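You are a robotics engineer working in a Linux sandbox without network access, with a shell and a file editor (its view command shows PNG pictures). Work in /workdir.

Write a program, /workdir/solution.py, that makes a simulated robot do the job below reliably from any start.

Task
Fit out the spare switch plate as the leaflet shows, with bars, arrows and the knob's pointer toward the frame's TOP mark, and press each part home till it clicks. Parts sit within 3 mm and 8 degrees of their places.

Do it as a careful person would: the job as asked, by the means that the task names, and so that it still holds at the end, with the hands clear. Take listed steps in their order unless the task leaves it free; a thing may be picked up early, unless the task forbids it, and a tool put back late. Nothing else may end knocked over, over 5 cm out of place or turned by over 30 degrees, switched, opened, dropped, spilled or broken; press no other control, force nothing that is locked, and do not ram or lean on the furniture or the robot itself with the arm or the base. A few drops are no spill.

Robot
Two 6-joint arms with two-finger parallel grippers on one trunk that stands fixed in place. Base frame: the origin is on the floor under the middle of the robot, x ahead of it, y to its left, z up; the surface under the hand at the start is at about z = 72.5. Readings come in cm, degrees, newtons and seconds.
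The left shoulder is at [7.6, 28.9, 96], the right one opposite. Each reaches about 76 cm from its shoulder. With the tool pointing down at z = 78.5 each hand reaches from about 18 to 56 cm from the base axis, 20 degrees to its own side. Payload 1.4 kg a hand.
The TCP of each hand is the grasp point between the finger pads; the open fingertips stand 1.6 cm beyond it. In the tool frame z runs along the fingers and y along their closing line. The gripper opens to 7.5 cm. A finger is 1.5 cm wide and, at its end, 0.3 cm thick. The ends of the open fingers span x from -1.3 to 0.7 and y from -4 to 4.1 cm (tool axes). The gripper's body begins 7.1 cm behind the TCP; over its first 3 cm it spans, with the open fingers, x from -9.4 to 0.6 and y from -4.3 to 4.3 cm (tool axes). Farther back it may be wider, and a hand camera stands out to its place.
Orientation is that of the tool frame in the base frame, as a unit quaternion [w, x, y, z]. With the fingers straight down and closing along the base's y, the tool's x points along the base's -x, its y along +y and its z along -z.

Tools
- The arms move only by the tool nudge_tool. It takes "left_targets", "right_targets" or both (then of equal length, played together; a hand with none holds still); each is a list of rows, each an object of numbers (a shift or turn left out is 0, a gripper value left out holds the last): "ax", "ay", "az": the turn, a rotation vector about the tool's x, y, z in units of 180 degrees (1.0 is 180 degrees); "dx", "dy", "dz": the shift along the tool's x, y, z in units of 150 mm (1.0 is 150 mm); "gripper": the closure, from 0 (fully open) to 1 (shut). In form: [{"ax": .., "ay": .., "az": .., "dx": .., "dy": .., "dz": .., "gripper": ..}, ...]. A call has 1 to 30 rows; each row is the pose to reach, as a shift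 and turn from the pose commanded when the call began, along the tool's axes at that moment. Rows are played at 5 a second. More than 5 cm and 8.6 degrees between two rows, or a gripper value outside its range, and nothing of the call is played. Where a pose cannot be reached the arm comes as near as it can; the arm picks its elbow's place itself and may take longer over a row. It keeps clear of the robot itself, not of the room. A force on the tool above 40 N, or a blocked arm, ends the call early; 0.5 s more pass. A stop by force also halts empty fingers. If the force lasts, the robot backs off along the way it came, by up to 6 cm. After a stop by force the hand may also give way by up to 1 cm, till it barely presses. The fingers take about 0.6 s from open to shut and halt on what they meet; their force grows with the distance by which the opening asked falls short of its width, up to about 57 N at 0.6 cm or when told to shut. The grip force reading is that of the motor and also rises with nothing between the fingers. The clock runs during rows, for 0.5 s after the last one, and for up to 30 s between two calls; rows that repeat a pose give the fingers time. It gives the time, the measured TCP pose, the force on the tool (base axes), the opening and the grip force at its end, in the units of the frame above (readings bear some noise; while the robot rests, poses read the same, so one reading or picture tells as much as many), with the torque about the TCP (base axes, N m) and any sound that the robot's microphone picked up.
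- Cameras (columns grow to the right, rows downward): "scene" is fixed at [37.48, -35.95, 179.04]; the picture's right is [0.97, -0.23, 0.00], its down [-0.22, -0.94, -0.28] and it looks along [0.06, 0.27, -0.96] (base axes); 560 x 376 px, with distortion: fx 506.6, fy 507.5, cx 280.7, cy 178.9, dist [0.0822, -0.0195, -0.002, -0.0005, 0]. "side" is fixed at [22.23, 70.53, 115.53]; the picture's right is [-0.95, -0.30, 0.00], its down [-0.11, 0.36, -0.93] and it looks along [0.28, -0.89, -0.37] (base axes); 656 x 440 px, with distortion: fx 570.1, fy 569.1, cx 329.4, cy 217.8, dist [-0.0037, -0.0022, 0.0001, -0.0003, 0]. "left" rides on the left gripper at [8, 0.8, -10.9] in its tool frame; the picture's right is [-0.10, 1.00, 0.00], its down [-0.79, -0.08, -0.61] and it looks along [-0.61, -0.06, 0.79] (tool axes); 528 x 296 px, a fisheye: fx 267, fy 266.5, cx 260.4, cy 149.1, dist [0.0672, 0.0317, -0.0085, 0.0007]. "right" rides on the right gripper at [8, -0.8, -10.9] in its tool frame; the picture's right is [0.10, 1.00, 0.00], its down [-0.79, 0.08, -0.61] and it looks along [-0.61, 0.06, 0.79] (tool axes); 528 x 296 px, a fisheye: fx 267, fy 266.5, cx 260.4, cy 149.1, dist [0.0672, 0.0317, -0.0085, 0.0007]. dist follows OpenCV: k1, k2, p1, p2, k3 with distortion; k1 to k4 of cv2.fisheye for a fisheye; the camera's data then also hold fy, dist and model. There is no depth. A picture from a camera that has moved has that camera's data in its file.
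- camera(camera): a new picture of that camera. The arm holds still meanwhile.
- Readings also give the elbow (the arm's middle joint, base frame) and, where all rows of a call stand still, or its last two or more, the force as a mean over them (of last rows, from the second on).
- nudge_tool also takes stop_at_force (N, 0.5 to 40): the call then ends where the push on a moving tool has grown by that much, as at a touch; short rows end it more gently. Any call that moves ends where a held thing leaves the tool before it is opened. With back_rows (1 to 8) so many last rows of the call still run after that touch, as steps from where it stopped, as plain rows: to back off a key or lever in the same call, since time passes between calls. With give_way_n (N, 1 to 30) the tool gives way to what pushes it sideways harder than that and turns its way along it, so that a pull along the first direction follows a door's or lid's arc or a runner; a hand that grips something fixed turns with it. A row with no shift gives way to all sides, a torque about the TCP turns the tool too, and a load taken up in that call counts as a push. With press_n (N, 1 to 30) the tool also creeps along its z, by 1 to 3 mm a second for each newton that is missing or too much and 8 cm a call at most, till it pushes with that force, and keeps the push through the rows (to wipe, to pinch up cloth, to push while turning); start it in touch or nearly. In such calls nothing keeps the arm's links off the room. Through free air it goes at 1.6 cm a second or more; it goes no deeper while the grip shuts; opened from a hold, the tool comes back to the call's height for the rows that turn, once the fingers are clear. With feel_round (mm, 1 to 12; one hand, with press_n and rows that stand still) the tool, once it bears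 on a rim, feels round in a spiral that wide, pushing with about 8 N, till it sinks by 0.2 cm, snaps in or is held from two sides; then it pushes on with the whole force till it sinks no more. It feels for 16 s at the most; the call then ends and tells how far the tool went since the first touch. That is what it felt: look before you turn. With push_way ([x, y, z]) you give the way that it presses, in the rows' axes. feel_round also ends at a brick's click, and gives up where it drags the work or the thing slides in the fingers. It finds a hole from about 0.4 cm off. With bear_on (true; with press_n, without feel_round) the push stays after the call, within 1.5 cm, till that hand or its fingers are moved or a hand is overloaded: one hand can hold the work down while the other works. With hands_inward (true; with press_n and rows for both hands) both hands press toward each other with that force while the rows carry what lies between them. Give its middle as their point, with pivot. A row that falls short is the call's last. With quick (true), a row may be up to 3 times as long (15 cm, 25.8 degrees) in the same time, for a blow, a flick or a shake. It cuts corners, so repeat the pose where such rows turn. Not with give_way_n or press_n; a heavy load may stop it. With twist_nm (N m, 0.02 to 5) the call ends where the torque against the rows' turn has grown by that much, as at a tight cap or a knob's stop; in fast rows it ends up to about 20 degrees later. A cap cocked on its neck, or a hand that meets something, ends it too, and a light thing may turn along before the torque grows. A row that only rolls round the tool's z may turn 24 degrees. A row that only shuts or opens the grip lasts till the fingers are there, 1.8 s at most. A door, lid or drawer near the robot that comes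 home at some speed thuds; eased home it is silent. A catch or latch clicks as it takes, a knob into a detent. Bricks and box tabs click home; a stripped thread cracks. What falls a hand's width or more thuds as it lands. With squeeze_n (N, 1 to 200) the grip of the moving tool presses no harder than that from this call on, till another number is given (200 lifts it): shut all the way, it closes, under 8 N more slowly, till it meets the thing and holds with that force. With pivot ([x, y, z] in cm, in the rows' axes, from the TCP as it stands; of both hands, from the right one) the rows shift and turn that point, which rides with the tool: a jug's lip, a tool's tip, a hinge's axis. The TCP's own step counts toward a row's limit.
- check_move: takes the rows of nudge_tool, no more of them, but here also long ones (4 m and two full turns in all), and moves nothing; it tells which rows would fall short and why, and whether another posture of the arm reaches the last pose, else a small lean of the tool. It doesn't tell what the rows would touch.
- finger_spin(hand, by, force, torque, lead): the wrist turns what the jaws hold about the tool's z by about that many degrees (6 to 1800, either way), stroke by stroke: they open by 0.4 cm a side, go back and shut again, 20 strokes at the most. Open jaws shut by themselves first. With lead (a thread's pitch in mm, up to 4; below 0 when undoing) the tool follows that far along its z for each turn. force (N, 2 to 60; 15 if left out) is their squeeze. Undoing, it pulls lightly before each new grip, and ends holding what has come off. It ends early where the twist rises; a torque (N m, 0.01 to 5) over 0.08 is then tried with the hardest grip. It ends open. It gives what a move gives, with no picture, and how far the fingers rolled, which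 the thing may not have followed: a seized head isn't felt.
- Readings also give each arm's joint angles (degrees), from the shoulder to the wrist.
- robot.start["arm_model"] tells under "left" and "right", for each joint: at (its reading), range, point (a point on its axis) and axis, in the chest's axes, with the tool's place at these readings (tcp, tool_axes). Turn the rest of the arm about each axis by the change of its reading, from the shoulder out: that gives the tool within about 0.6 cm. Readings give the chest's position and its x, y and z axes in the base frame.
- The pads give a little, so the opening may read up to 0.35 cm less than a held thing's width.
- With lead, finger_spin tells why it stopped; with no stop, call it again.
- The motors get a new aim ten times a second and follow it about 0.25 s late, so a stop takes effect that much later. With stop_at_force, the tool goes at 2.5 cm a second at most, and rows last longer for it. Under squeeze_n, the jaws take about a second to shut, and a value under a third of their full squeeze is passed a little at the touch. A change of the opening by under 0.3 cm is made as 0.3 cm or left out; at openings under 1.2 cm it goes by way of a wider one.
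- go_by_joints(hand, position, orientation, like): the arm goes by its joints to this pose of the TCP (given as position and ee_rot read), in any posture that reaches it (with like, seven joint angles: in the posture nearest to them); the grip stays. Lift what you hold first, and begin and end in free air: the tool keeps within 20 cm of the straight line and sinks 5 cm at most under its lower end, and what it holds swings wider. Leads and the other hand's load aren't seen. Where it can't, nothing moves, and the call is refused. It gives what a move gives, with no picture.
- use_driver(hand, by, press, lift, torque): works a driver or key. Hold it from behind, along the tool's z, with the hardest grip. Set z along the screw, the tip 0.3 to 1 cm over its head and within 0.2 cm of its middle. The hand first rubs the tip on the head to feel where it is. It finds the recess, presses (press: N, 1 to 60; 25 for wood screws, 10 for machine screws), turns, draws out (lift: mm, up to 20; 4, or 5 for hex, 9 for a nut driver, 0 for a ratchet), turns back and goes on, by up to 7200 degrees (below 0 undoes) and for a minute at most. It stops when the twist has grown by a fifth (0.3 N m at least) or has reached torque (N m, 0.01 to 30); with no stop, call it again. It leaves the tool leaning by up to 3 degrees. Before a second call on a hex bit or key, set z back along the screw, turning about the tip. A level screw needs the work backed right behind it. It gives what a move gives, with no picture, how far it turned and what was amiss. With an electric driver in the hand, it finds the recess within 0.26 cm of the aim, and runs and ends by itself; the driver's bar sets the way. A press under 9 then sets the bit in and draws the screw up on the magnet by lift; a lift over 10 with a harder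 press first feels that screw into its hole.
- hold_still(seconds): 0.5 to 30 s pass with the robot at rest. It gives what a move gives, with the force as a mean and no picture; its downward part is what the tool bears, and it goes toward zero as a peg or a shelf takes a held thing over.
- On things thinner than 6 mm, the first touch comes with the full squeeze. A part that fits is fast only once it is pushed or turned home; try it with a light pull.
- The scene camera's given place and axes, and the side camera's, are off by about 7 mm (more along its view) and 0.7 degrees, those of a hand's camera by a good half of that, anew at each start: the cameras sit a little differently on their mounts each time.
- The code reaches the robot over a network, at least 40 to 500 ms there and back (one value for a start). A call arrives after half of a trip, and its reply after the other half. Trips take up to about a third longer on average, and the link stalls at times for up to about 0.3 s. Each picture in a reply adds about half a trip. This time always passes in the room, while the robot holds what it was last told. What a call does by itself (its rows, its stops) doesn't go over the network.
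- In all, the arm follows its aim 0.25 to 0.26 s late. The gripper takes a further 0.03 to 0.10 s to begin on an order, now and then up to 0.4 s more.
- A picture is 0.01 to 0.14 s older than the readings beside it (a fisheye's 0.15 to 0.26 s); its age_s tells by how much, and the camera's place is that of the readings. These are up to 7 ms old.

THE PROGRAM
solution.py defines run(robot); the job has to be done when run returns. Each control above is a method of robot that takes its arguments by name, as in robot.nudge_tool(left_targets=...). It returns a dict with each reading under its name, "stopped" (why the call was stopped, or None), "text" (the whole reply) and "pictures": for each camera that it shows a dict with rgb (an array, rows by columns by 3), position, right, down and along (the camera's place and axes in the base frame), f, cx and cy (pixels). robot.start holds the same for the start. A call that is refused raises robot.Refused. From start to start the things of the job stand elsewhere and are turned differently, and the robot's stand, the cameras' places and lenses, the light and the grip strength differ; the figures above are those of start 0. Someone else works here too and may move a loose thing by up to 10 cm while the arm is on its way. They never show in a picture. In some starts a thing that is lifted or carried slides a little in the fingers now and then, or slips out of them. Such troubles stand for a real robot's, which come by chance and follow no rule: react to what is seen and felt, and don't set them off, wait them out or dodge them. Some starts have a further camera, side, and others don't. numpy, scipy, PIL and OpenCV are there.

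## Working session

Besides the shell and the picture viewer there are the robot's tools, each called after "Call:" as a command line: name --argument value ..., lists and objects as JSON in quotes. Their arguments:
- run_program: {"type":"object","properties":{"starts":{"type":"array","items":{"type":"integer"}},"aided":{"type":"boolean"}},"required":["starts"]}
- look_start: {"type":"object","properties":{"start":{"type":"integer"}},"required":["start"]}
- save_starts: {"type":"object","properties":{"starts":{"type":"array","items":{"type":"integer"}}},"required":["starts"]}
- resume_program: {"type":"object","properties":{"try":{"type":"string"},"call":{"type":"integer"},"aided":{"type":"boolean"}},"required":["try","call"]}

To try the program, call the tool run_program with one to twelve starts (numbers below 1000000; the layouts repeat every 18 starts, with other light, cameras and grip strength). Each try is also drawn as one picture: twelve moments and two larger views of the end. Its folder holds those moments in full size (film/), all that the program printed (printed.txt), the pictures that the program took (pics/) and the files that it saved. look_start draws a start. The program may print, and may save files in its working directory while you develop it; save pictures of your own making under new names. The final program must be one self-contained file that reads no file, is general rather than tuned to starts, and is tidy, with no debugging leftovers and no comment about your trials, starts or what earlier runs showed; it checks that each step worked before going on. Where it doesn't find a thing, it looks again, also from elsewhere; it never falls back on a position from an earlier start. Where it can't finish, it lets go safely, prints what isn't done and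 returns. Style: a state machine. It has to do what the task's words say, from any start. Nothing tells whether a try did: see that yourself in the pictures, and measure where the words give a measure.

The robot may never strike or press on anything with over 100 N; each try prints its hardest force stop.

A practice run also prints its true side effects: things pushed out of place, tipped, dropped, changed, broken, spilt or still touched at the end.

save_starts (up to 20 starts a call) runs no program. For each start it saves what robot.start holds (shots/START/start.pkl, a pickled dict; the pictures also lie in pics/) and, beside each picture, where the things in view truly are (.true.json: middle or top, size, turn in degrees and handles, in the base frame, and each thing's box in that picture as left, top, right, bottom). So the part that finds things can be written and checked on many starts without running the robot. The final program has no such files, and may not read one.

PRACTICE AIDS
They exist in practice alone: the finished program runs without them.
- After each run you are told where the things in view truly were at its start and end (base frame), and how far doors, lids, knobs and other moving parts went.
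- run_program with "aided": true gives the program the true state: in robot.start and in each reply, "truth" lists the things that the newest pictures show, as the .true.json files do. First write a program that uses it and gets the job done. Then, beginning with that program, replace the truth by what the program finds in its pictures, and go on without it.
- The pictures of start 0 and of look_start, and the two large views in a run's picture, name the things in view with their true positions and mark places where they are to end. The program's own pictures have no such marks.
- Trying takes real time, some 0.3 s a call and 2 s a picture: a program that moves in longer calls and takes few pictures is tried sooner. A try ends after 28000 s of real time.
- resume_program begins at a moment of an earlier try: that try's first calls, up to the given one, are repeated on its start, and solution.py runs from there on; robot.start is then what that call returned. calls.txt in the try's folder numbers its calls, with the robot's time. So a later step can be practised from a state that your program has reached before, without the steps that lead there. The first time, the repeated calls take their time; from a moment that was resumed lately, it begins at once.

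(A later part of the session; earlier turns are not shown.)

View /workdir/v/k.jpg

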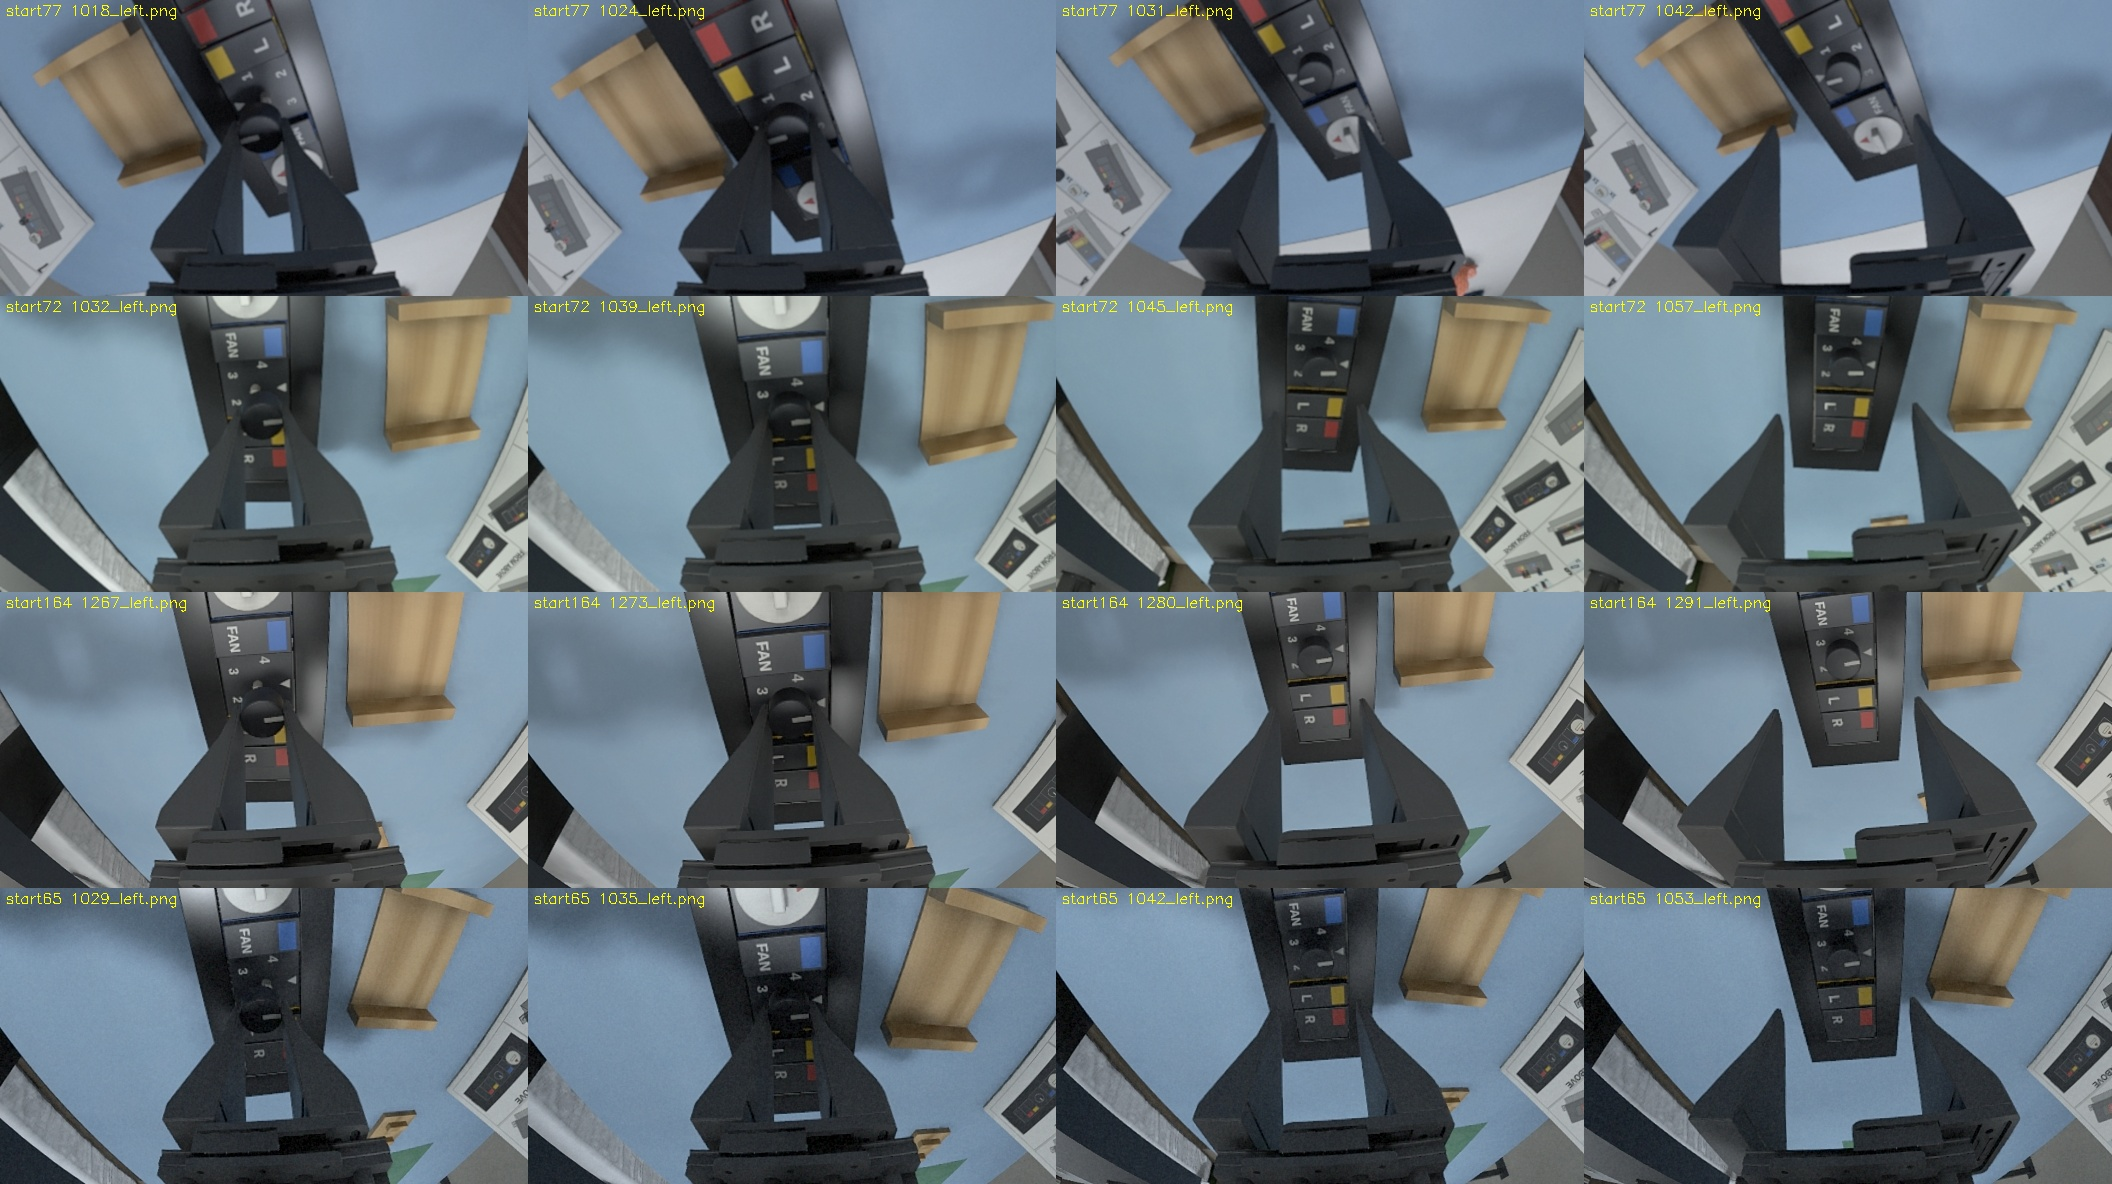

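```bash
cd /workdir && ls runs/042_start53 | head -20; for d in runs/042_*; do echo == $d; grep -n "knob" $d/log.txt | head -1 | cut -d: -f1 > /tmp/n; tac $d/log.txt | awk '/knob.*(look|survey)/{exit} {print}' | tac | grep -E "hover|seen|'?on'? |in line|inspect|knob " | cut -c1-200 | tail -12; done
```

```text
calls.txt
film
film.png
log.txt
o0025.jpg
o0028.jpg
o0031.jpg
o0034.jpg
o0038.jpg
o0041.jpg
o0044.jpg
o0047.jpg
o0055.jpg
o0060.jpg
o0068.jpg
o0071.jpg
o0079.jpg
o0086.jpg
o0094.jpg
o0097.jpg
== runs/042_start128
    seen [ 0.    0.42  0.87  0.22 -0.18 -0.01] [2.8, -1.1, 3.9]
[987 t=1748 cpu=124] knob insert
    hover [-0.24 -0.14 -0.25 -0.33  0.67 -0.06]
    on [-0.01  0.61  0.84 -3.61  0.24 -0.06] [-1.8, -0.1, 2.1]
    seen [-0.05  0.03  0.15 -0.07 -1.33  0.7 ] [-0.2, 0.0, 2.7]
[1002 t=1781 cpu=126] knob press
    in line or loose [(0.89, 0.84), (0.89, 0.84)] [-0.02  0.01  0.12  0.5   1.31  0.48] [-0.14 -0.    0.24  0.07  3.53  0.67]
    inspect knob 0.89 0.81 109 [-0.02  0.01  0.09  0.39  1.06  0.85]
[1013 t=1797 cpu=127] knob check
    in line or loose [(0.84, 0.82), (0.95, 0.92)] [-0.01 -0.   -0.03  0.31  1.15  1.43] [ 0.01 -0.02 -0.15  1.15  2.48  1.03]
    inspect knob 0.84 0.75 111 [-0.01 -0.   -0.03  0.27  1.11  1.46]
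[1016 t=1800 cpu=129] knob choose
== runs/042_start146
    seen [ 0.1   0.69  0.9   0.86 -0.5   0.13] [1.4, -0.1, 3.8]
[1159 t=2056 cpu=171] knob insert
    hover [-0.01  0.15 -0.05  0.14 -0.41  0.06]
    on [ 0.    0.5   0.77 -3.6  -0.36  0.07] [6.1, -2.0, 1.2]
    seen [-0.14  0.04  0.24  0.21 -0.29  0.36] [2.0, -0.9, 3.3]
[1177 t=2094 cpu=172] knob press
    in line or loose [(0.72, 0.67), (0.82, 0.79)] [-0.   -0.    0.1   0.41 -0.26 -0.41] [-0.15  0.05  0.29  0.84  0.99 -0.04]
    inspect knob 0.72 0.65 100 [ 0.   -0.    0.09  0.45 -0.36 -0.42]
[1187 t=2109 cpu=174] knob check
    in line or loose [(0.74, 0.7), (0.74, 0.7)] [ 0.    0.   -0.   -0.15 -0.31 -1.66] [-0.08  0.04  0.14  0.25  0.1  -1.07]
    inspect knob 0.74 0.69 107 [ 0.    0.   -0.01 -0.19 -0.49 -1.61]
[1190 t=2112 cpu=176] knob choose
== runs/042_start47
    seen [ 0.09 -0.35  0.74  0.36 -0.43  0.28] [1.4, -0.7, 2.5]
[926 t=1780 cpu=140] knob insert
    hover [-0.03 -0.07 -0.1  -0.08  0.01 -0.02]
    on [ 0.12 -0.31  0.82  4.21 -0.11  0.09] [-0.8, 0.8, 1.4]
    seen [-0.01  0.04  0.09  0.42 -0.07 -0.27] [-2.5, 0.7, 1.5]
[941 t=1815 cpu=141] knob press
    in line or loose [(0.71, 0.62), (0.71, 0.62)] [-0.01 -0.    0.09  0.05  1.19  0.27] [-0.02 -0.01  0.08 -0.12  1.71  0.34]
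    inspect knob 0.71 0.62 115 [-0.01 -0.    0.09  0.01  1.18  0.26]
[950 t=1830 cpu=143] knob check
    in line or loose [(0.81, 0.75), (0.79, 0.73)] [-0.01 -0.    0.01 -0.3   1.27  0.07] [-0.04  0.    0.03 -0.66  2.21  0.09]
    inspect knob 0.81 0.75 110 [-0.01 -0.    0.02 -0.31  1.23  0.03]
[953 t=1834 cpu=145] knob choose
== runs/042_start48
    seen [-0.03 -0.21  0.82  0.55 -0.23  0.03] [3.8, -2.4, 3.1]
[969 t=1897 cpu=146] knob insert
    hover [ 0.08 -0.09 -0.09 -0.05  0.1  -0.41]
    on [ 0.13 -0.29  0.86  4.51 -0.13 -0.06] [1.0, -0.5, 1.9]
    seen [-0.03  0.04  0.14  0.67 -0.33 -0.31] [-1.3, 0.4, 1.8]
[985 t=1934 cpu=147] knob press
    in line or loose [(0.87, 0.81), (0.86, 0.81)] [-0.01 -0.    0.05 -0.35  0.59  0.16] [-0.06  0.02  0.13 -0.25  0.78  0.54]
    inspect knob 0.87 0.81 100 [-0.01 -0.    0.03 -0.37  0.6   0.05]
[997 t=1953 cpu=149] knob check
    in line or loose [(0.86, 0.8), (0.82, 0.76)] [-0.   -0.   -0.08 -0.01  0.49  1.16] [-0.04 -0.05 -0.09 -0.48  1.61  0.54]
    inspect knob 0.86 0.77 88 [-0.   -0.   -0.09 -0.1   0.36  1.21]
[1000 t=1956 cpu=151] knob choose
== runs/042_start49
    seen [ 0.08  0.63  0.85  0.32  0.35 -0.06] [0.3, 0.0, 3.3]
[891 t=1614 cpu=118] knob insert
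    hover [-0.19  0.02 -0.1   0.    0.38  0.48]
    on [ 0.01  0.63  0.87 -3.59  0.16 -0.26] [-1.5, -0.4, 1.4]
    seen [ 0.03  0.04  0.12 -0.08  1.18 -0.28] [1.4, 0.1, 3.9]
[907 t=1650 cpu=119] knob press
    in line or loose [(0.86, 0.8), (0.82, 0.76)] [ 0.   -0.    0.15 -0.81  0.16 -0.84] [ 0.07 -0.01  0.31 -1.33  0.51 -1.45]
    inspect knob 0.86 0.8 101 [ 0.   -0.    0.14 -0.81  0.22 -0.75]
[919 t=1668 cpu=121] knob check
    in line or loose [(0.89, 0.84), (0.92, 0.87)] [ 0.01 -0.   -0.03 -0.47 -0.18 -0.67] [ 0.06 -0.02  0.09 -1.3  -0.03 -0.97]
    inspect knob 0.89 0.83 105 [ 0.   -0.   -0.03 -0.72 -0.08 -0.69]
[922 t=1671 cpu=123] knob choose
== runs/042_start50
    seen [ 0.11  0.63  0.89  0.35 -0.6   0.33] [1.3, -0.4, 1.9]
[981 t=1627 cpu=148] knob insert
    hover [-0.01  0.04  0.06  0.33  0.11  0.08]
    on [ 0.04  0.49  0.78 -3.84 -0.22 -0.01] [0.3, -0.5, 0.8]
    seen [ 0.01 -0.02  0.05 -0.47 -0.3   0.52] [3.2, -2.5, 2.6]
[997 t=1661 cpu=150] knob press
    in line or loose [(0.77, 0.76), (0.8, 0.79)] [-0.02 -0.03  0.06 -0.01  1.42  3.85] [-0.02 -0.06  0.    0.5   2.63  3.69]
    inspect knob 0.77 0.75 108 [-0.02 -0.03  0.05 -0.08  1.34  3.86]
[1006 t=1674 cpu=153] knob check
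    in line or loose [(0.85, 0.86), (0.83, 0.84)] [-0.02 -0.01 -0.08  0.04  1.5   3.19] [-0.07 -0.02 -0.09  0.71  3.22  2.73]
    inspect knob 0.85 0.85 94 [-0.02 -0.01 -0.06 -0.01  1.39  3.43]
[1009 t=1677 cpu=155] knob choose
== runs/042_start52
    seen [ 0.2   0.41  0.82  0.35  0.06 -0.22] [-3.5, 1.4, 2.2]
[990 t=1634 cpu=145] knob insert
    hover [-0.18 -0.02 -0.05  0.14  0.43 -0.07]
    on [ 0.04  0.57  0.83 -3.52 -0.17 -0.1 ] [1.0, -0.5, 0.8]
    seen [ 0.05  0.01  0.09 -0.42 -0.48 -0.1 ] [0.2, -0.2, 2.1]
[1005 t=1666 cpu=146] knob press
    in line or loose [(0.88, 0.82), (0.89, 0.83)] [ 0.01 -0.01  0.08 -0.79 -0.5  -1.43] [ 0.02 -0.02  0.1  -0.99 -0.61 -1.35]
    inspect knob 0.88 0.81 117 [ 0.01 -0.    0.08 -0.72 -0.45 -1.51]
[1015 t=1680 cpu=148] knob check
    in line or loose [(0.86, 0.8), (0.88, 0.83)] [-0.   -0.02 -0.08 -0.72 -0.56 -1.45] [-0.05  0.   -0.12 -0.35  0.2  -1.99]
    inspect knob 0.86 0.79 103 [-0.01 -0.01 -0.04  0.02  0.07 -2.25]
[1018 t=1683 cpu=150] knob choose
== runs/042_start53
    seen [-0.01 -0.3   1.05  0.7   0.05  0.51] [0.7, -0.7, 3.6]
[904 t=1560 cpu=122] knob insert
    hover [ 0.19 -0.03  0.12  0.11 -0.16 -0.27]
    on [-0.04 -0.33  0.75  4.35 -0.27  0.29] [8.0, -4.2, 1.5]
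    seen [ 0.05 -0.05  0.1   0.46 -0.59  0.26] [-1.4, 0.5, 1.4]
[920 t=1594 cpu=123] knob press
    in line or loose [(0.93, 0.89), (0.92, 0.89)] [ 0.   -0.01  0.03 -0.11 -0.3   0.21] [ 0.06 -0.07  0.16  0.05 -0.47 -0.05]
    inspect knob 0.93 0.89 115 [ 0.   -0.01  0.04 -0.16 -0.3   0.25]
[931 t=1611 cpu=126] knob check
    in line or loose [(0.76, 0.7), (0.8, 0.74)] [-0.01 -0.   -0.11  0.34  0.17 -0.43] [-0.   -0.04 -0.12 -0.4  -0.57 -0.06]
    inspect knob 0.76 0.7 90 [-0.01 -0.   -0.1   0.27  0.14 -0.45]
[934 t=1614 cpu=128] knob choose
== runs/042_start63
    seen [ 0.12 -0.14  0.92  0.25 -0.4  -0.1 ] [0.8, -0.9, 2.5]
[956 t=1525 cpu=140] knob insert
    hover [ 0.05 -0.01 -0.02 -0.38 -0.3  -0.19]
    on [ 0.14 -0.24  0.86  4.28 -0.38  0.16] [-0.3, -0.9, 1.6]
    seen [-0.02  0.06  0.11  0.22  0.25  0.17] [-2.0, 1.0, 2.8]
[972 t=1558 cpu=142] knob press
    in line or loose [(0.82, 0.76), (0.83, 0.76)] [-0.01  0.    0.07 -0.08  1.33 -0.06] [-0.01  0.01  0.05  0.26  1.9   0.09]
    inspect knob 0.82 0.77 116 [-0.01  0.    0.05 -0.03  1.08  0.11]
[983 t=1573 cpu=144] knob check
    in line or loose [(0.91, 0.85), (0.91, 0.85)] [-0.01  0.    0.01  0.06  0.98  0.15] [-0.01  0.   -0.    0.07  1.35  0.19]
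    inspect knob 0.91 0.85 120 [-0.01  0.    0.    0.05  0.83  0.25]
[986 t=1577 cpu=146] knob choose
== runs/042_start75
    seen [ 0.21  0.52  0.85  0.38  0.1  -0.41] [-3.2, 1.9, 1.1]
[1259 t=2101 cpu=177] knob insert
    hover [-0.14  0.01 -0.13 -0.31  0.01  0.36]
    on [-0.03  0.57  0.8  -3.63 -0.29 -0.03] [-0.9, 0.7, 0.3]
    seen [ 0.02  0.04  0.13 -0.29 -0.69 -0.07] [0.8, -0.5, 1.4]
[1274 t=2137 cpu=183] knob press
    in line or loose [(0.74, 0.72), (0.84, 0.82)] [ 0.01  0.    0.05  0.43 -0.57  0.63] [ 0.06 -0.06  0.13  0.06 -2.85  1.97]
    inspect knob 0.74 0.75 111 [ 0.01  0.    0.05  0.33 -0.75  0.65]
[1284 t=2153 cpu=186] knob check
    in line or loose [(0.8, 0.78), (0.8, 0.77)] [ 0.    0.   -0.09  0.19 -0.28  0.57] [-0.02 -0.02 -0.07  0.33  0.03  0.38]
    inspect knob 0.8 0.77 91 [-0.    0.   -0.08  0.2  -0.28  0.58]
[1287 t=2156 cpu=189] knob choose
== runs/042_start76
    seen [ 0.08 -0.5   0.74 -0.17 -0.26 -0.  ] [0.1, 0.0, 2.3]
[1083 t=1740 cpu=158] knob insert
    hover [0.06 0.07 0.17 0.57 0.2  0.25]
    on [ 0.15 -0.23  0.83  4.4  -0.02  0.05] [-0.7, -0.5, 1.9]
    seen [ 0.    0.04  0.13  0.32 -0.24 -0.16] [-3.1, 2.8, 1.8]
[1101 t=1777 cpu=159] knob press
    in line or loose [(0.85, 0.81), (0.84, 0.8)] [-0.   -0.    0.08 -0.17  0.25  0.67] [-0.04  0.03  0.17 -0.38  0.51  0.85]
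    inspect knob 0.85 0.81 119 [-0.   -0.    0.08 -0.08  0.22  0.6 ]
[1112 t=1792 cpu=161] knob check
    in line or loose [(0.86, 0.82), (0.87, 0.83)] [-0.   -0.   -0.   -0.26  0.2   0.28] [-0.01  0.01  0.04 -0.45  0.26  0.45]
    inspect knob 0.86 0.81 118 [-0.   -0.   -0.01 -0.25  0.24  0.25]
[1115 t=1794 cpu=163] knob choose
== runs/042_start93
    seen [-0.05 -0.26  0.71  0.46  0.02  0.11] [-2.3, -2.9, 1.7]
[1077 t=2076 cpu=139] knob insert
    hover [-0.17 -0.01  0.25  0.08  0.39 -0.3 ]
    on [-0.07 -0.45  0.78  3.92  0.21 -0.33] [-1.3, 0.8, 1.1]
    seen [-0.02  0.05  0.1   1.39 -1.12 -0.01] [1.4, 2.7, 1.1]
[1092 t=2112 cpu=140] knob press
    in line or loose [(0.87, 0.81), (0.92, 0.86)] [ 0.01  0.02  0.14 -0.68  0.61  3.34] [0.04 0.12 0.11 0.44 0.29 3.17]
    inspect knob 0.87 0.79 107 [ 0.01  0.02  0.13 -0.87  0.72  3.28]
[1102 t=2134 cpu=143] knob check
    in line or loose [(0.96, 0.9), (0.95, 0.89)] [-0.   -0.   -0.03  0.44  0.07  3.52] [-0.01  0.   -0.04  0.26  0.16  3.61]
    inspect knob 0.96 0.87 89 [ 0.    0.   -0.03  0.19  0.11  3.66]
[1105 t=2138 cpu=145] knob choose
```

```bash
cd /workdir && cat src/p1_*.py src/p1.py 2>/dev/null; ls src; cat src/p4*.py
```

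```text
"""Fits out the spare switch plate, part by part, in the order of the leaflet.

Every part is a known solid. The scene camera finds it, a hand camera measures it by its edges,
a planner chooses the grips (with set-downs where it has to be stood up, turned or handed over),
and it is steered into its place by sight and pressed till it clicks.
Lengths are in cm, poses are 4 x 4 matrices. A part's own y points to TOP and its z out of its face.
"""
import collections
import contextlib
import copy
import functools
import itertools

import cv2
import numpy as np
from scipy.optimize import linear_sum_assignment
from scipy.spatial import ConvexHull
from scipy.spatial.transform import Rotation

TABLE = 72.5
UP = np.array([0.0, 0.0, 1.0])

# Colours as logarithms, relative to the table's: the range of brightness and how softly it ends,
# the range of warmth, and greenness as a line in warmth.
MATERIALS = {
    'table': (-1.0, 0.3, 0.3, -0.04, 0.04, 0.0, 0.0),
    'mat': (-1.2, 0.0, 0.3, 0.1, 0.4, 0.27, 0.0),
    'wood': (-1.4, 0.2, 0.3, 0.58, 1.05, 0.0, 0.05),
    'black': (-3.0, -0.35, 0.5, 0.17, 0.4, -0.02, 0.0),
    'hole': (-3.0, -0.8, 0.3, 0.2, 0.7, 0.08, -0.35),
    'grey': (-0.3, 0.8, 0.9, 0.17, 0.4, 0.0, 0.0),
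    'white': (0.0, 0.8, 0.45, 0.22, 0.43, 0.0, 0.0),
    'blue': (-1.6, 0.0, 0.3, -1.2, -0.25, -0.08, 0.0),
    'red': (-1.6, 0.2, 0.3, 0.65, 1.9, 0.03, -0.38),
    'yellow': (-1.2, 0.3, 0.3, 0.95, 2.5, -0.1, 0.3),
}


# ---------------------------------------------------------------- poses

def pose(R=np.eye(3), p=(0, 0, 0)):
    T = np.tile(np.eye(4), np.broadcast_shapes(np.shape(R)[:-2], np.shape(p)[:-1]) + (1, 1))
    T[..., :3, :3], T[..., :3, 3] = R, p
    return T


def shift(x=0.0, y=0.0, z=0.0):
    return pose(p=(x, y, z))


def inv(T):
    out = np.zeros_like(T)
    out[..., :3, :3] = np.swapaxes(T[..., :3, :3], -1, -2)
    out[..., :3, 3:] = -out[..., :3, :3] @ T[..., :3, 3:]
    out[..., 3, 3] = 1
    return out


def xf(T, points):
    return np.asarray(points) @ np.swapaxes(T[..., :3, :3], -1, -2) + T[(..., *[None] * (np.ndim(points) - 1), slice(3), 3)]


def unit(v):
    return v / np.maximum(np.linalg.norm(v, axis=-1, keepdims=True), 1e-12)


def rot(vector):
    return Rotation.from_rotvec(vector).as_matrix()


def rotvec(R):
    return Rotation.from_matrix(R).as_rotvec()


def turn(axis, degrees):
    """Pose that turns about x, y or z; an array of angles gives an array of poses."""
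    a = np.radians(degrees)
    i, j = {'x': (1, 2), 'y': (2, 0), 'z': (0, 1)}[axis]
    T = np.tile(np.eye(4), np.shape(a) + (1, 1))
    T[..., i, i] = T[..., j, j] = np.cos(a)
    T[..., j, i] = np.sin(a)
    T[..., i, j] = -np.sin(a)
    return T


def twist(x):
    """Pose of a shift and a rotation vector."""
    return pose(rot(x[..., 3:]), x[..., :3])


def between(A, B):
    """Shift and rotation vector that lead from A to B, in A's axes."""
    D = inv(A) @ B
    return np.r_[D[:3, 3], rotvec(D[:3, :3])]


def apart(A, B):
    """Distance and angle (degrees) between two poses."""
    d = between(A, B)
    return np.linalg.norm(d[:3]), np.degrees(np.linalg.norm(d[3:]))


def align(a, b):
    """Smallest rotation that takes the direction a to b."""
    axis = np.cross(a, b)
    if np.linalg.norm(axis) < 1e-9:
        return np.eye(3) if np.dot(a, b) > 0 else rot(np.pi * unit(np.cross(a, [1, 0.01, 0])))
    return rot(unit(axis) * np.arctan2(np.linalg.norm(axis), np.dot(a, b)))


def about(point, R):
    """Pose that turns by R about a point."""
    return pose(R, point - R @ point)


def sigmas(*values):
    """Information matrix of three lengths and three angles (degrees)."""
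    return np.diag(np.r_[values[:3], np.radians(values[3:])] ** -2.0)


# ---------------------------------------------------------------- shapes

def prism(outline, z0, z1):
    return np.array([[x, y, z] for x, y in outline for z in (z0, z1)], float)


def box(width, length, z0, z1, x=0.0, y=0.0):
    return prism([(x + a * width / 2, y + b * length / 2) for a in (-1, 1) for b in (-1, 1)], z0, z1)


def disc(radius, z0, z1, x=0.0, y=0.0, sides=16):
    a = np.arange(sides) * 2 * np.pi / sides
    radius *= 2 / (1 + np.cos(np.pi / sides))
    return prism(np.c_[x + radius * np.cos(a), y + radius * np.sin(a)], z0, z1)


def arrow(width, y0, y1, z, x=0.0):
    return prism([(x - width / 2, y0), (x + width / 2, y0), (x, y1)], z, z + 0.003)


def ring(outer, inner, z0, z1):
    (L, W), (l, w) = outer, inner
    return ([box(L, (W - w) / 2, z0, z1, y=s * (W + w) / 4) for s in (1, -1)]
            + [box((L - l) / 2, w, z0, z1, x=s * (L + l) / 4) for s in (1, -1)])


class Shape:
    """Convex solids, each with its material, and points along their edges and on their faces."""

    def __init__(self, solids, marks=(), spacing=0.15, turns=(0,), usual=(0, 0, -1)):
        """turns: angles about z after which the outline is the same. usual: the side on which it mostly lies."""
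        self.plain, self.turns, self.usual = len(solids), turns, usual
        self.solids = solids = list(solids) + list(marks)
        self.twins = turn('z', (0,) if marks else turns)
        self.materials = np.array([list(MATERIALS).index(material) for _, material in solids])
        self.corners = np.vstack([corners for corners, _ in solids])
        self.low, self.high = self.corners.min(0), self.corners.max(0)
        self.centre = (self.low + self.high) / 2
        self.radius = np.linalg.norm(self.corners - self.centre, axis=1).max()
        planes, first, edges, facets = [], [], [], []
        for k, (corners, _) in enumerate(solids):
            hull = ConvexHull(corners)
            normals = hull.equations[:, :3]
            first.append(len(planes))
            planes += list(hull.equations[np.unique(hull.equations.round(4) + 0.0, axis=0, return_index=True)[1]])
            facets += [np.r_[corners[facet].ravel(), normal, k] for facet, normal in zip(hull.simplices, normals)]
            for i, c in itertools.product(range(len(normals)), range(3)):
                j = hull.neighbors[i, c]
                a, b = corners[np.delete(hull.simplices[i], c)]
                length = np.linalg.norm(b - a)
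                if j > i and normals[i] @ normals[j] < 0.9999 and length > 0.06:
                    n = max(1, round(length / spacing))
                    edges += [np.r_[a + (b - a) * (t + 0.5) / n, (b - a) / length, normals[i], normals[j], k]
                              for t in range(n)]
        self.planes, self.first, edges = np.array(planes), np.array(first), np.array(edges)
        self.edge, self.along, self.normals = edges[:, :3], edges[:, 3:6], edges[:, 6:12].reshape(-1, 2, 3)
        self.owner = edges[:, 12].astype(int)
        self.scatter(np.array(facets))

    def scatter(self, facets, count=500):
        """Spreads spots over the bare faces, more densely over the marks."""
        a, b, c = facets[:, :3], facets[:, 3:6], facets[:, 6:9]
        area = np.linalg.norm(np.cross(b - a, c - a), axis=1) * np.where(facets[:, 12] < self.plain, 1, 6)
        n = np.arange(count) + 0.5
        k = np.searchsorted(np.cumsum(area), n / count * area.sum())
        u, v = np.sqrt(n * 0.754878 % 1)[:, None], (n * 0.569840 % 1)[:, None]
        spots = a[k] + u * (b - a)[k] + u * v * (c - b)[k]
        bare = self.depth(spots + 0.002 * facets[k, 9:12]) > 0
        self.spots, self.spot_normals = spots[bare], facets[k[bare], 9:12]
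        self.spot_materials = self.materials[facets[k[bare], 12].astype(int)]

    def bottom(self, T):
        """Height of the lowest corner in a pose."""
        return xf(T, self.corners)[:, 2].min()

    def depth(self, points):
        """About how far each point lies outside the shape."""
        return np.maximum.reduceat(points @ self.planes[:, :3].T + self.planes[:, 3], self.first, axis=1).min(1)

    def cast(self, origin, rays):
        """Distance, solid and face normal that each ray meets first."""
        slope = rays @ self.planes[:, :3].T
        t = -(self.planes[:, :3] @ origin + self.planes[:, 3]) / np.where(np.abs(slope) < 1e-9, 1e-9, slope)
        entries = np.where(slope <= -1e-9, t, -1e9)
        enter = np.maximum.reduceat(entries, self.first, axis=1)
        leave = np.minimum.reduceat(np.where(slope > -1e-9, t, 1e9), self.first, axis=1)
        enter = np.where((enter < leave) & (enter > 0), enter, 1e9)
        depth = enter.min(1)
        return depth, enter.argmin(1), self.planes[np.abs(entries - depth[:, None]).argmin(1), :3]

    def rests(self):
        """The poses in which the shape can lie on the plane z = 0, the usual one first."""
        planes = ConvexHull(self.corners).equations
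        heights = -(planes[:, :3] @ self.centre + planes[:, 3])
        feet = self.centre + planes[:, :3] * heights[:, None]
        stable = (feet @ planes[:, :3].T + planes[:, 3]).max(1) < 1e-6
        downs, poses = [], []
        for plane in sorted(planes[stable], key=lambda plane: -plane[:3] @ self.usual):
            if all(plane[:3] @ down < 0.8 for down in downs):
                R = align(plane[:3], -UP)
                downs += list(self.twins[:, :3, :3] @ plane[:3])
                poses.append(pose(R, np.r_[-(R @ self.centre)[:2], -plane[3]]))
        return np.array(poses)
p1.py
p1b.py
p2.py
p3.py
p4.py
p5.py
p5b.py
p6.py
p7.py


# ---------------------------------------------------------------- finding things in a picture

WORK_AREA = (20.0, 79.0, -58.0, 54.0)
ON_TABLE, LEANING = sigmas(0.6, 0.6, 0.003, 0.02, 0.02, 8), sigmas(0.7, 0.7, 0.5, 18, 18, 15)
SUPPORTS = {'frame': FRAME_TOP, 'rest': 2.8, 'board': 1.68}
GROUNDS = [list(MATERIALS).index(material) for material in ('table', 'mat', 'wood')]
RANDOM = np.random.default_rng(0)
Find = collections.namedtuple('Find', 'merit body camera')


def score(view, shape, poses, odds):
    """Sum of the odds over the pixels that the shape covers, for each of many poses."""
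    C = (inv(view.T) @ poses).astype(np.float32)
    X = xf(C, shape.spots.astype(np.float32))
    facing = np.maximum(inv(C)[:, :3, 3] @ shape.spot_normals.T - (shape.spots * shape.spot_normals).sum(1), 0)
    u, v = np.moveaxis(np.clip(view.project(X) + 0.5, 0, view.size - 1).astype(int), -1, 0)
    return (odds[shape.spot_materials, v, u] * facing * np.einsum('knc,knc->kn', X, X) ** -1.5).sum(1)


def jog(poses, pivot, information, size, count):
    """So many copies of the poses, each moved by a random twist about a pivot."""
    twists = RANDOM.normal(size=(count, 6)) @ np.linalg.cholesky(np.linalg.inv(information)).T
    return pivot @ twist(size * twists) @ inv(pivot) @ poses[np.arange(count) % len(poses)]


def climb(rate, poses, pivot, information, kept=6):
    """The best rated of the poses, bettered by ever smaller random twists."""
    for size in (1, 0.7, 0.5, 0.3, 0.2, 0):
        rates = np.concatenate([rate(part) for part in np.array_split(poses, len(poses) // 500 + 1)])
        best = poses[np.argsort(-rates)[:kept]]
        poses = np.concatenate([best, jog(best, pivot, information, size, 30 * kept)])
    return best[0]


def seek(view, bodies, others, pivot, information):
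    """The motion, among those that the information leaves likely, after which the bodies' edges best meet the picture's."""
    scene, still = [(body.shape, inv(view.T) @ body.T) for body in bodies + others], np.eye(4)[None]
    edges = [visible_edges(view, scene, i, 1.0) for i in range(len(bodies))]
    points = np.vstack([xf(body.T, body.shape.edge[index]) for body, (index, _) in zip(bodies, edges)])
    if len(points) < 10:
        return still[0]
    some, normals = slice(None, None, len(points) // 200 + 1), np.vstack([normals for _, normals in edges])
    points, facing = points[some], (np.arctan2(*normals[some].T[::-1]) * 8 / np.pi).round().astype(int) % 8

    def rate(motions):
        u, v = np.moveaxis(np.clip(view.project(xf(inv(view.T) @ motions, points)) + 0.5, 0, view.size - 1).astype(int), -1, 0)
        return view.ridges[facing, v, u].mean(1)

    return climb(rate, np.concatenate([still, jog(still, pivot, information, 1.3, 4000)]), pivot, 16 * information, 24)


def judge(view, bodies, body):
    """How well the picture's colours bear a body out, and how well its marks stand out; both up to 1."""
    shape, scene = body.shape, [(b.shape, inv(view.T) @ b.T) for b in bodies]
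    corners = view.pixels(xf(body.T, shape.edge))
    step = max(1, int(np.sqrt(np.ptp(corners, axis=0).prod()) / 60))
    low, high = np.clip([corners.min(0) - 4 * step, corners.max(0) + 5 * step], 0, view.size).astype(int)
    if (high - low).min() < 4:
        return -1.0, 0.0
    v, u = np.mgrid[low[1]:high[1]:step, low[0]:high[0]:step]
    _, owner, solid, material, _ = first_hits(scene, view.rays(np.c_[u.ravel(), v.ravel()]))
    owner, solid, material = [hit.reshape(u.shape) for hit in (owner, solid, material)]
    shown, odds, tones = view.hidden[v, u] == 0, view.odds[:, v, u], view.tones[v, u]
    own = shown & (owner == bodies.index(body))
    if own.sum() < 20:
        return -1.0, 0.0

    def around(mask, width):
        return (cv2.dilate(mask.astype(np.uint8), np.ones((2 * width + 1,) * 2, np.uint8)) > 0) & ~mask

    plain, halo = own & (solid < shape.plain), shown & (owner < 0) & around(own, 3) & ~around(own, 1)
    areas = [(m, plain & (material == m)) for m in np.unique(material[plain])]
    cores = [odds[m][area & ~around(~area, 1)] for m, area in areas]
    agreement = sum(core.sum() / (len(core) + 1) ** 0.5 for core in cores) / (1 + sum(len(core) ** 0.5 for core in cores))
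    spill = sum(np.maximum(odds[m][halo & around(area, 3)], 0).sum() for m, area in areas) / (halo.sum() + 10)
    contrasts = []
    for k in range(shape.plain, len(shape.solids)):
        mark = own & (solid == k)
        host = plain & around(mark, 3)
        if mark.any() and host.any():
            contrast = (tones[mark].mean(0) - np.median(tones[host], axis=0)) @ MARK_TONES[shape.solids[k][1]]
            contrasts.append(np.clip(contrast, -0.5, 1) * mark.sum() / (mark.sum() + 1))
    return agreement - spill, np.mean(contrasts) if contrasts else 0.5


MARK_TONES = {'hole': (-0.5, -1.5, -1.5), 'grey': (0.6, 0.6, 0.6), 'white': (0.5, 0.5, 0.5),
              'red': (2, -2, 0), 'yellow': (1, 1, -2), 'blue': (-2, 0, 2)}


def merit(view, bodies, body):
    """One figure for a fitted body: about 1 for the right thing in the right pose. A bar is too large a mark to be missed."""
    agreement, marks = judge(view, bodies, body)
    barred = any(body.shape is SHAPES[colour + ' rocker'] for colour in COLOURS)
    return 0.4 * agreement + 0.6 * body.match ** 2 + (0.8 if barred and marks < 0.5 else 0.2) * (marks - 0.5)


def blobs(view, odds, name, area, count):
    """Places on the table where the thing's telling material gathers."""
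    shape = SHAPES[name]
    solid = shape.solids[1 if name.endswith(('switch', 'rocker', 'socket', 'regulator')) else 0]
    size = 0.3 * np.sqrt(np.ptp(solid[0], axis=0)[:2].prod()) if shape.radius < 5 else 2.5
    grid = np.moveaxis(np.mgrid[area[0] - 3:area[1] + 3:0.25, area[2] - 3:area[3] + 3:0.25], 0, -1)
    height = np.full(grid.shape[:2] + (1,), TABLE + min(shape.high[2], 2.5))
    pixels = view.pixels(np.concatenate([grid, height], -1)).astype(np.float32)
    flat, bare = [cv2.remap(np.maximum(odds[materials].max(0), 0), pixels, None, cv2.INTER_LINEAR)
                  for materials in ([list(MATERIALS).index(solid[1])], GROUNDS)]
    blob = cv2.GaussianBlur(flat, (0, 0), 4 * size) - 0.9 * cv2.GaussianBlur(flat, (0, 0), 9 * size)
    blob *= np.minimum(1, 0.05 + 4 * cv2.GaussianBlur(bare, (0, 0), 4 * size + 5))
    peak = (blob == cv2.dilate(blob, np.ones((9, 9)))) & (blob > 0.02)
    peak[:12], peak[-12:], peak[:, :12], peak[:, -12:] = False, False, False, False
    return grid[peak][np.argsort(-blob[peak])[:count]]


def ground(points, things):
    """Height of what a thing lies on at each of these points."""
    z = np.full(len(points), TABLE)
    for name, height in SUPPORTS.items():
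        if name in things:
            local = xf(inv(things[name]), np.c_[points[:, :2], z])
            z[(np.abs(local[:, :2]) < SHAPES[name].high[:2]).all(1)] = TABLE + height
    return z


def at_rest(shape, T, things):
    """The pose into which a shape falls when it is let go."""
    rests = (shape.rests[:, None] @ shape.twins).reshape(-1, 4, 4)
    rest = rests[np.argmax(rests[:, 2, :3] @ T[2, :3])]
    centre = xf(T, shape.centre)
    T = about(centre, align(T[:3, :3] @ rest[2, :3], UP)) @ T
    return shift(z=ground(centre[None], things)[0] - shape.bottom(T)) @ T


def backdrop(view, things, name):
    """The other things as bodies, and the colour odds without what these account for."""
    others = [Body(SHAPES[other], T, measured=False) for other, T in things.items() if other != name]
    odds = view.odds.copy()
    for other in others:
        covered = view.outline(other.shape, other.T, 1) > 0
        for m in set(other.shape.materials) - set(GROUNDS):
            odds[m][covered] = np.minimum(odds[m][covered], 0)
    return others, odds


def best_turn(view, body, others, trust=0.2):
    """Fits a body, and tries the turns that leave its outline alike, trusting the given one. Gives the best Find."""
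    expected, slack = view.T, None if view.prior is None or body.held else view.prior / 4
    fit(view, others + [body], slack, (4, 2.5, 1.5))
    if len(body.shape.turns) > len(body.shape.twins):
        turned, trust = [body.moved(body.T, angle) for angle in body.shape.turns], 0.5 if body.held else trust
        body = max(turned, key=lambda option: sum(judge(view, others + [option], option)) + trust * (option is turned[0]))
        guess, view.T = view.T, expected
        fit(view, others + [body], slack, (2, 1.5), guess)
    find, view.T = Find(merit(view, others + [body], body), body, view.T), expected
    return find


def best_fit(view, body, others, odds, information):
    """The best Find of a body from where it is expected, and from where its edges and its colours lead."""
    tinted = climb(lambda poses: score(view, body.shape, poses, odds), jog(body.T[None], body.pivot, information, 1.5, 1000),
                   body.pivot, 4 * information)
    guesses = body.T, seek(view, [body], others, body.pivot, information) @ body.T, tinted
    return max((best_turn(view, body.moved(T), others) for T in guesses), key=lambda find: find.merit)


def identify(view, name, place, things, others, odds, any_side):
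    """The Find of a thing, if it were what lies at this place. A hand camera can also tell one that leans on something."""
    shape, found = SHAPES[name], []
    step = 0.7 if shape.radius < 5 else 1.5
    points = place + step * np.array([p for p in itertools.product(range(-2, 3), repeat=2) if np.hypot(*p) < 2.3])
    points = np.c_[points, ground(points, things)]
    for k, rest in enumerate(shape.rests if any_side and shape.radius < 5 else shape.rests[:1]):
        poses = pose(p=points)[:, None] @ turn('z', np.arange(0, 360, 20 if shape.radius < 5 else 8)) @ rest
        T = climb(lambda options: score(view, shape, options, odds), poses.reshape(-1, 4, 4), shift(*place, TABLE),
                  sigmas(step / 2, step / 2, 1e-4, 1e-3, 1e-3, 30 / shape.radius))
        for angle in (0, np.pi)[:1 + (abs(rest[2, 2]) < 0.5)]:
            find = best_turn(view, Body(shape, about(xf(T, shape.centre), rot(angle * UP)) @ T, ON_TABLE), others, 0)
            aloft = shape.bottom(find.body.T) > TABLE + 3
            found.append(find._replace(merit=find.merit - 0.03 * (k > 0) - 0.08 * aloft))
    best = max(found, key=lambda find: find.merit)
    if any_side and view.fisheye and best.merit < FOUND:
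        leaning = best_fit(view, Body(shape, best.body.T, LEANING), others, odds, LEANING)
        if leaning.merit > FOUND + 0.2:
            return leaning._replace(merit=leaning.merit - 0.2)
    return best


def locate(view, things, area=WORK_AREA, any_side=False, refuted=()):
    """Searches a picture for the things that are not known yet, the large ones first. Finds at refuted places count for less."""
    for group in SEARCH_ORDER:
        wanted = [name for name in group if name.replace('full ', '') not in things]
        if not wanted:
            continue
        others, odds = backdrop(view, things, None)
        places, options = [], {}
        for name in wanted:
            posts = [xf(things['board'], (x, 0, 0))[:2] for x in POSTS if 'board' in things and kind(name) == 'rocker']
            posts = [post for post in posts if (np.clip(post, area[::2], area[1::2]) == post).all()]
            for place in [*posts, *blobs(view, odds, name, area, min(len(wanted) + 2, 6))]:
                k = next((k for k, other in enumerate(places) if np.linalg.norm(other - place) < 2.2), len(places))
                places.append(place)
                if (name, k) not in options:
                    options[name, k] = identify(view, name, place, things, others, odds, any_side)
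        gains = np.zeros((len(wanted), len(places)))
        taken = [xf(other.T, other.shape.centre) for other in others if other.shape.radius < 5]
        for (name, k), find in options.items():
            middle = xf(find.body.T, find.body.shape.centre)
            if all(np.linalg.norm(middle - place) > 1.5 for place in taken):
                doubts = sum(np.linalg.norm((middle - place)[:2]) < 4 for place in refuted)
                gains[wanted.index(name), k] = max(find.merit - 0.12 * doubts - FOUND, 0)
        for i, k in zip(*linear_sum_assignment(-gains)):
            if gains[i, k] > 0:
                things[wanted[i].replace('full ', '')] = options[wanted[i], k].body.T
                LOG.append((wanted[i], gains[i, k] + FOUND))
                if wanted[i] == 'full rest':
                    things['cover'] = things['rest'] @ shift(z=SUPPORTS['rest'])


SEARCH_ORDER = [('full rest',), ('frame',), ('rest',), ('cover',), ('full board',), ('board',), ('guard',),
                [f'{colour} {part}' for colour in COLOURS for part in ('switch', 'rocker')],
                ('socket', 'regulator', 'blank', 'knob')]
THINGS = ['frame', 'rest', 'board', *LEAFLET]
FOUND, STILL_THERE, OUTLINED = 0.5, 0.33, 0.45
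LOG = []
```

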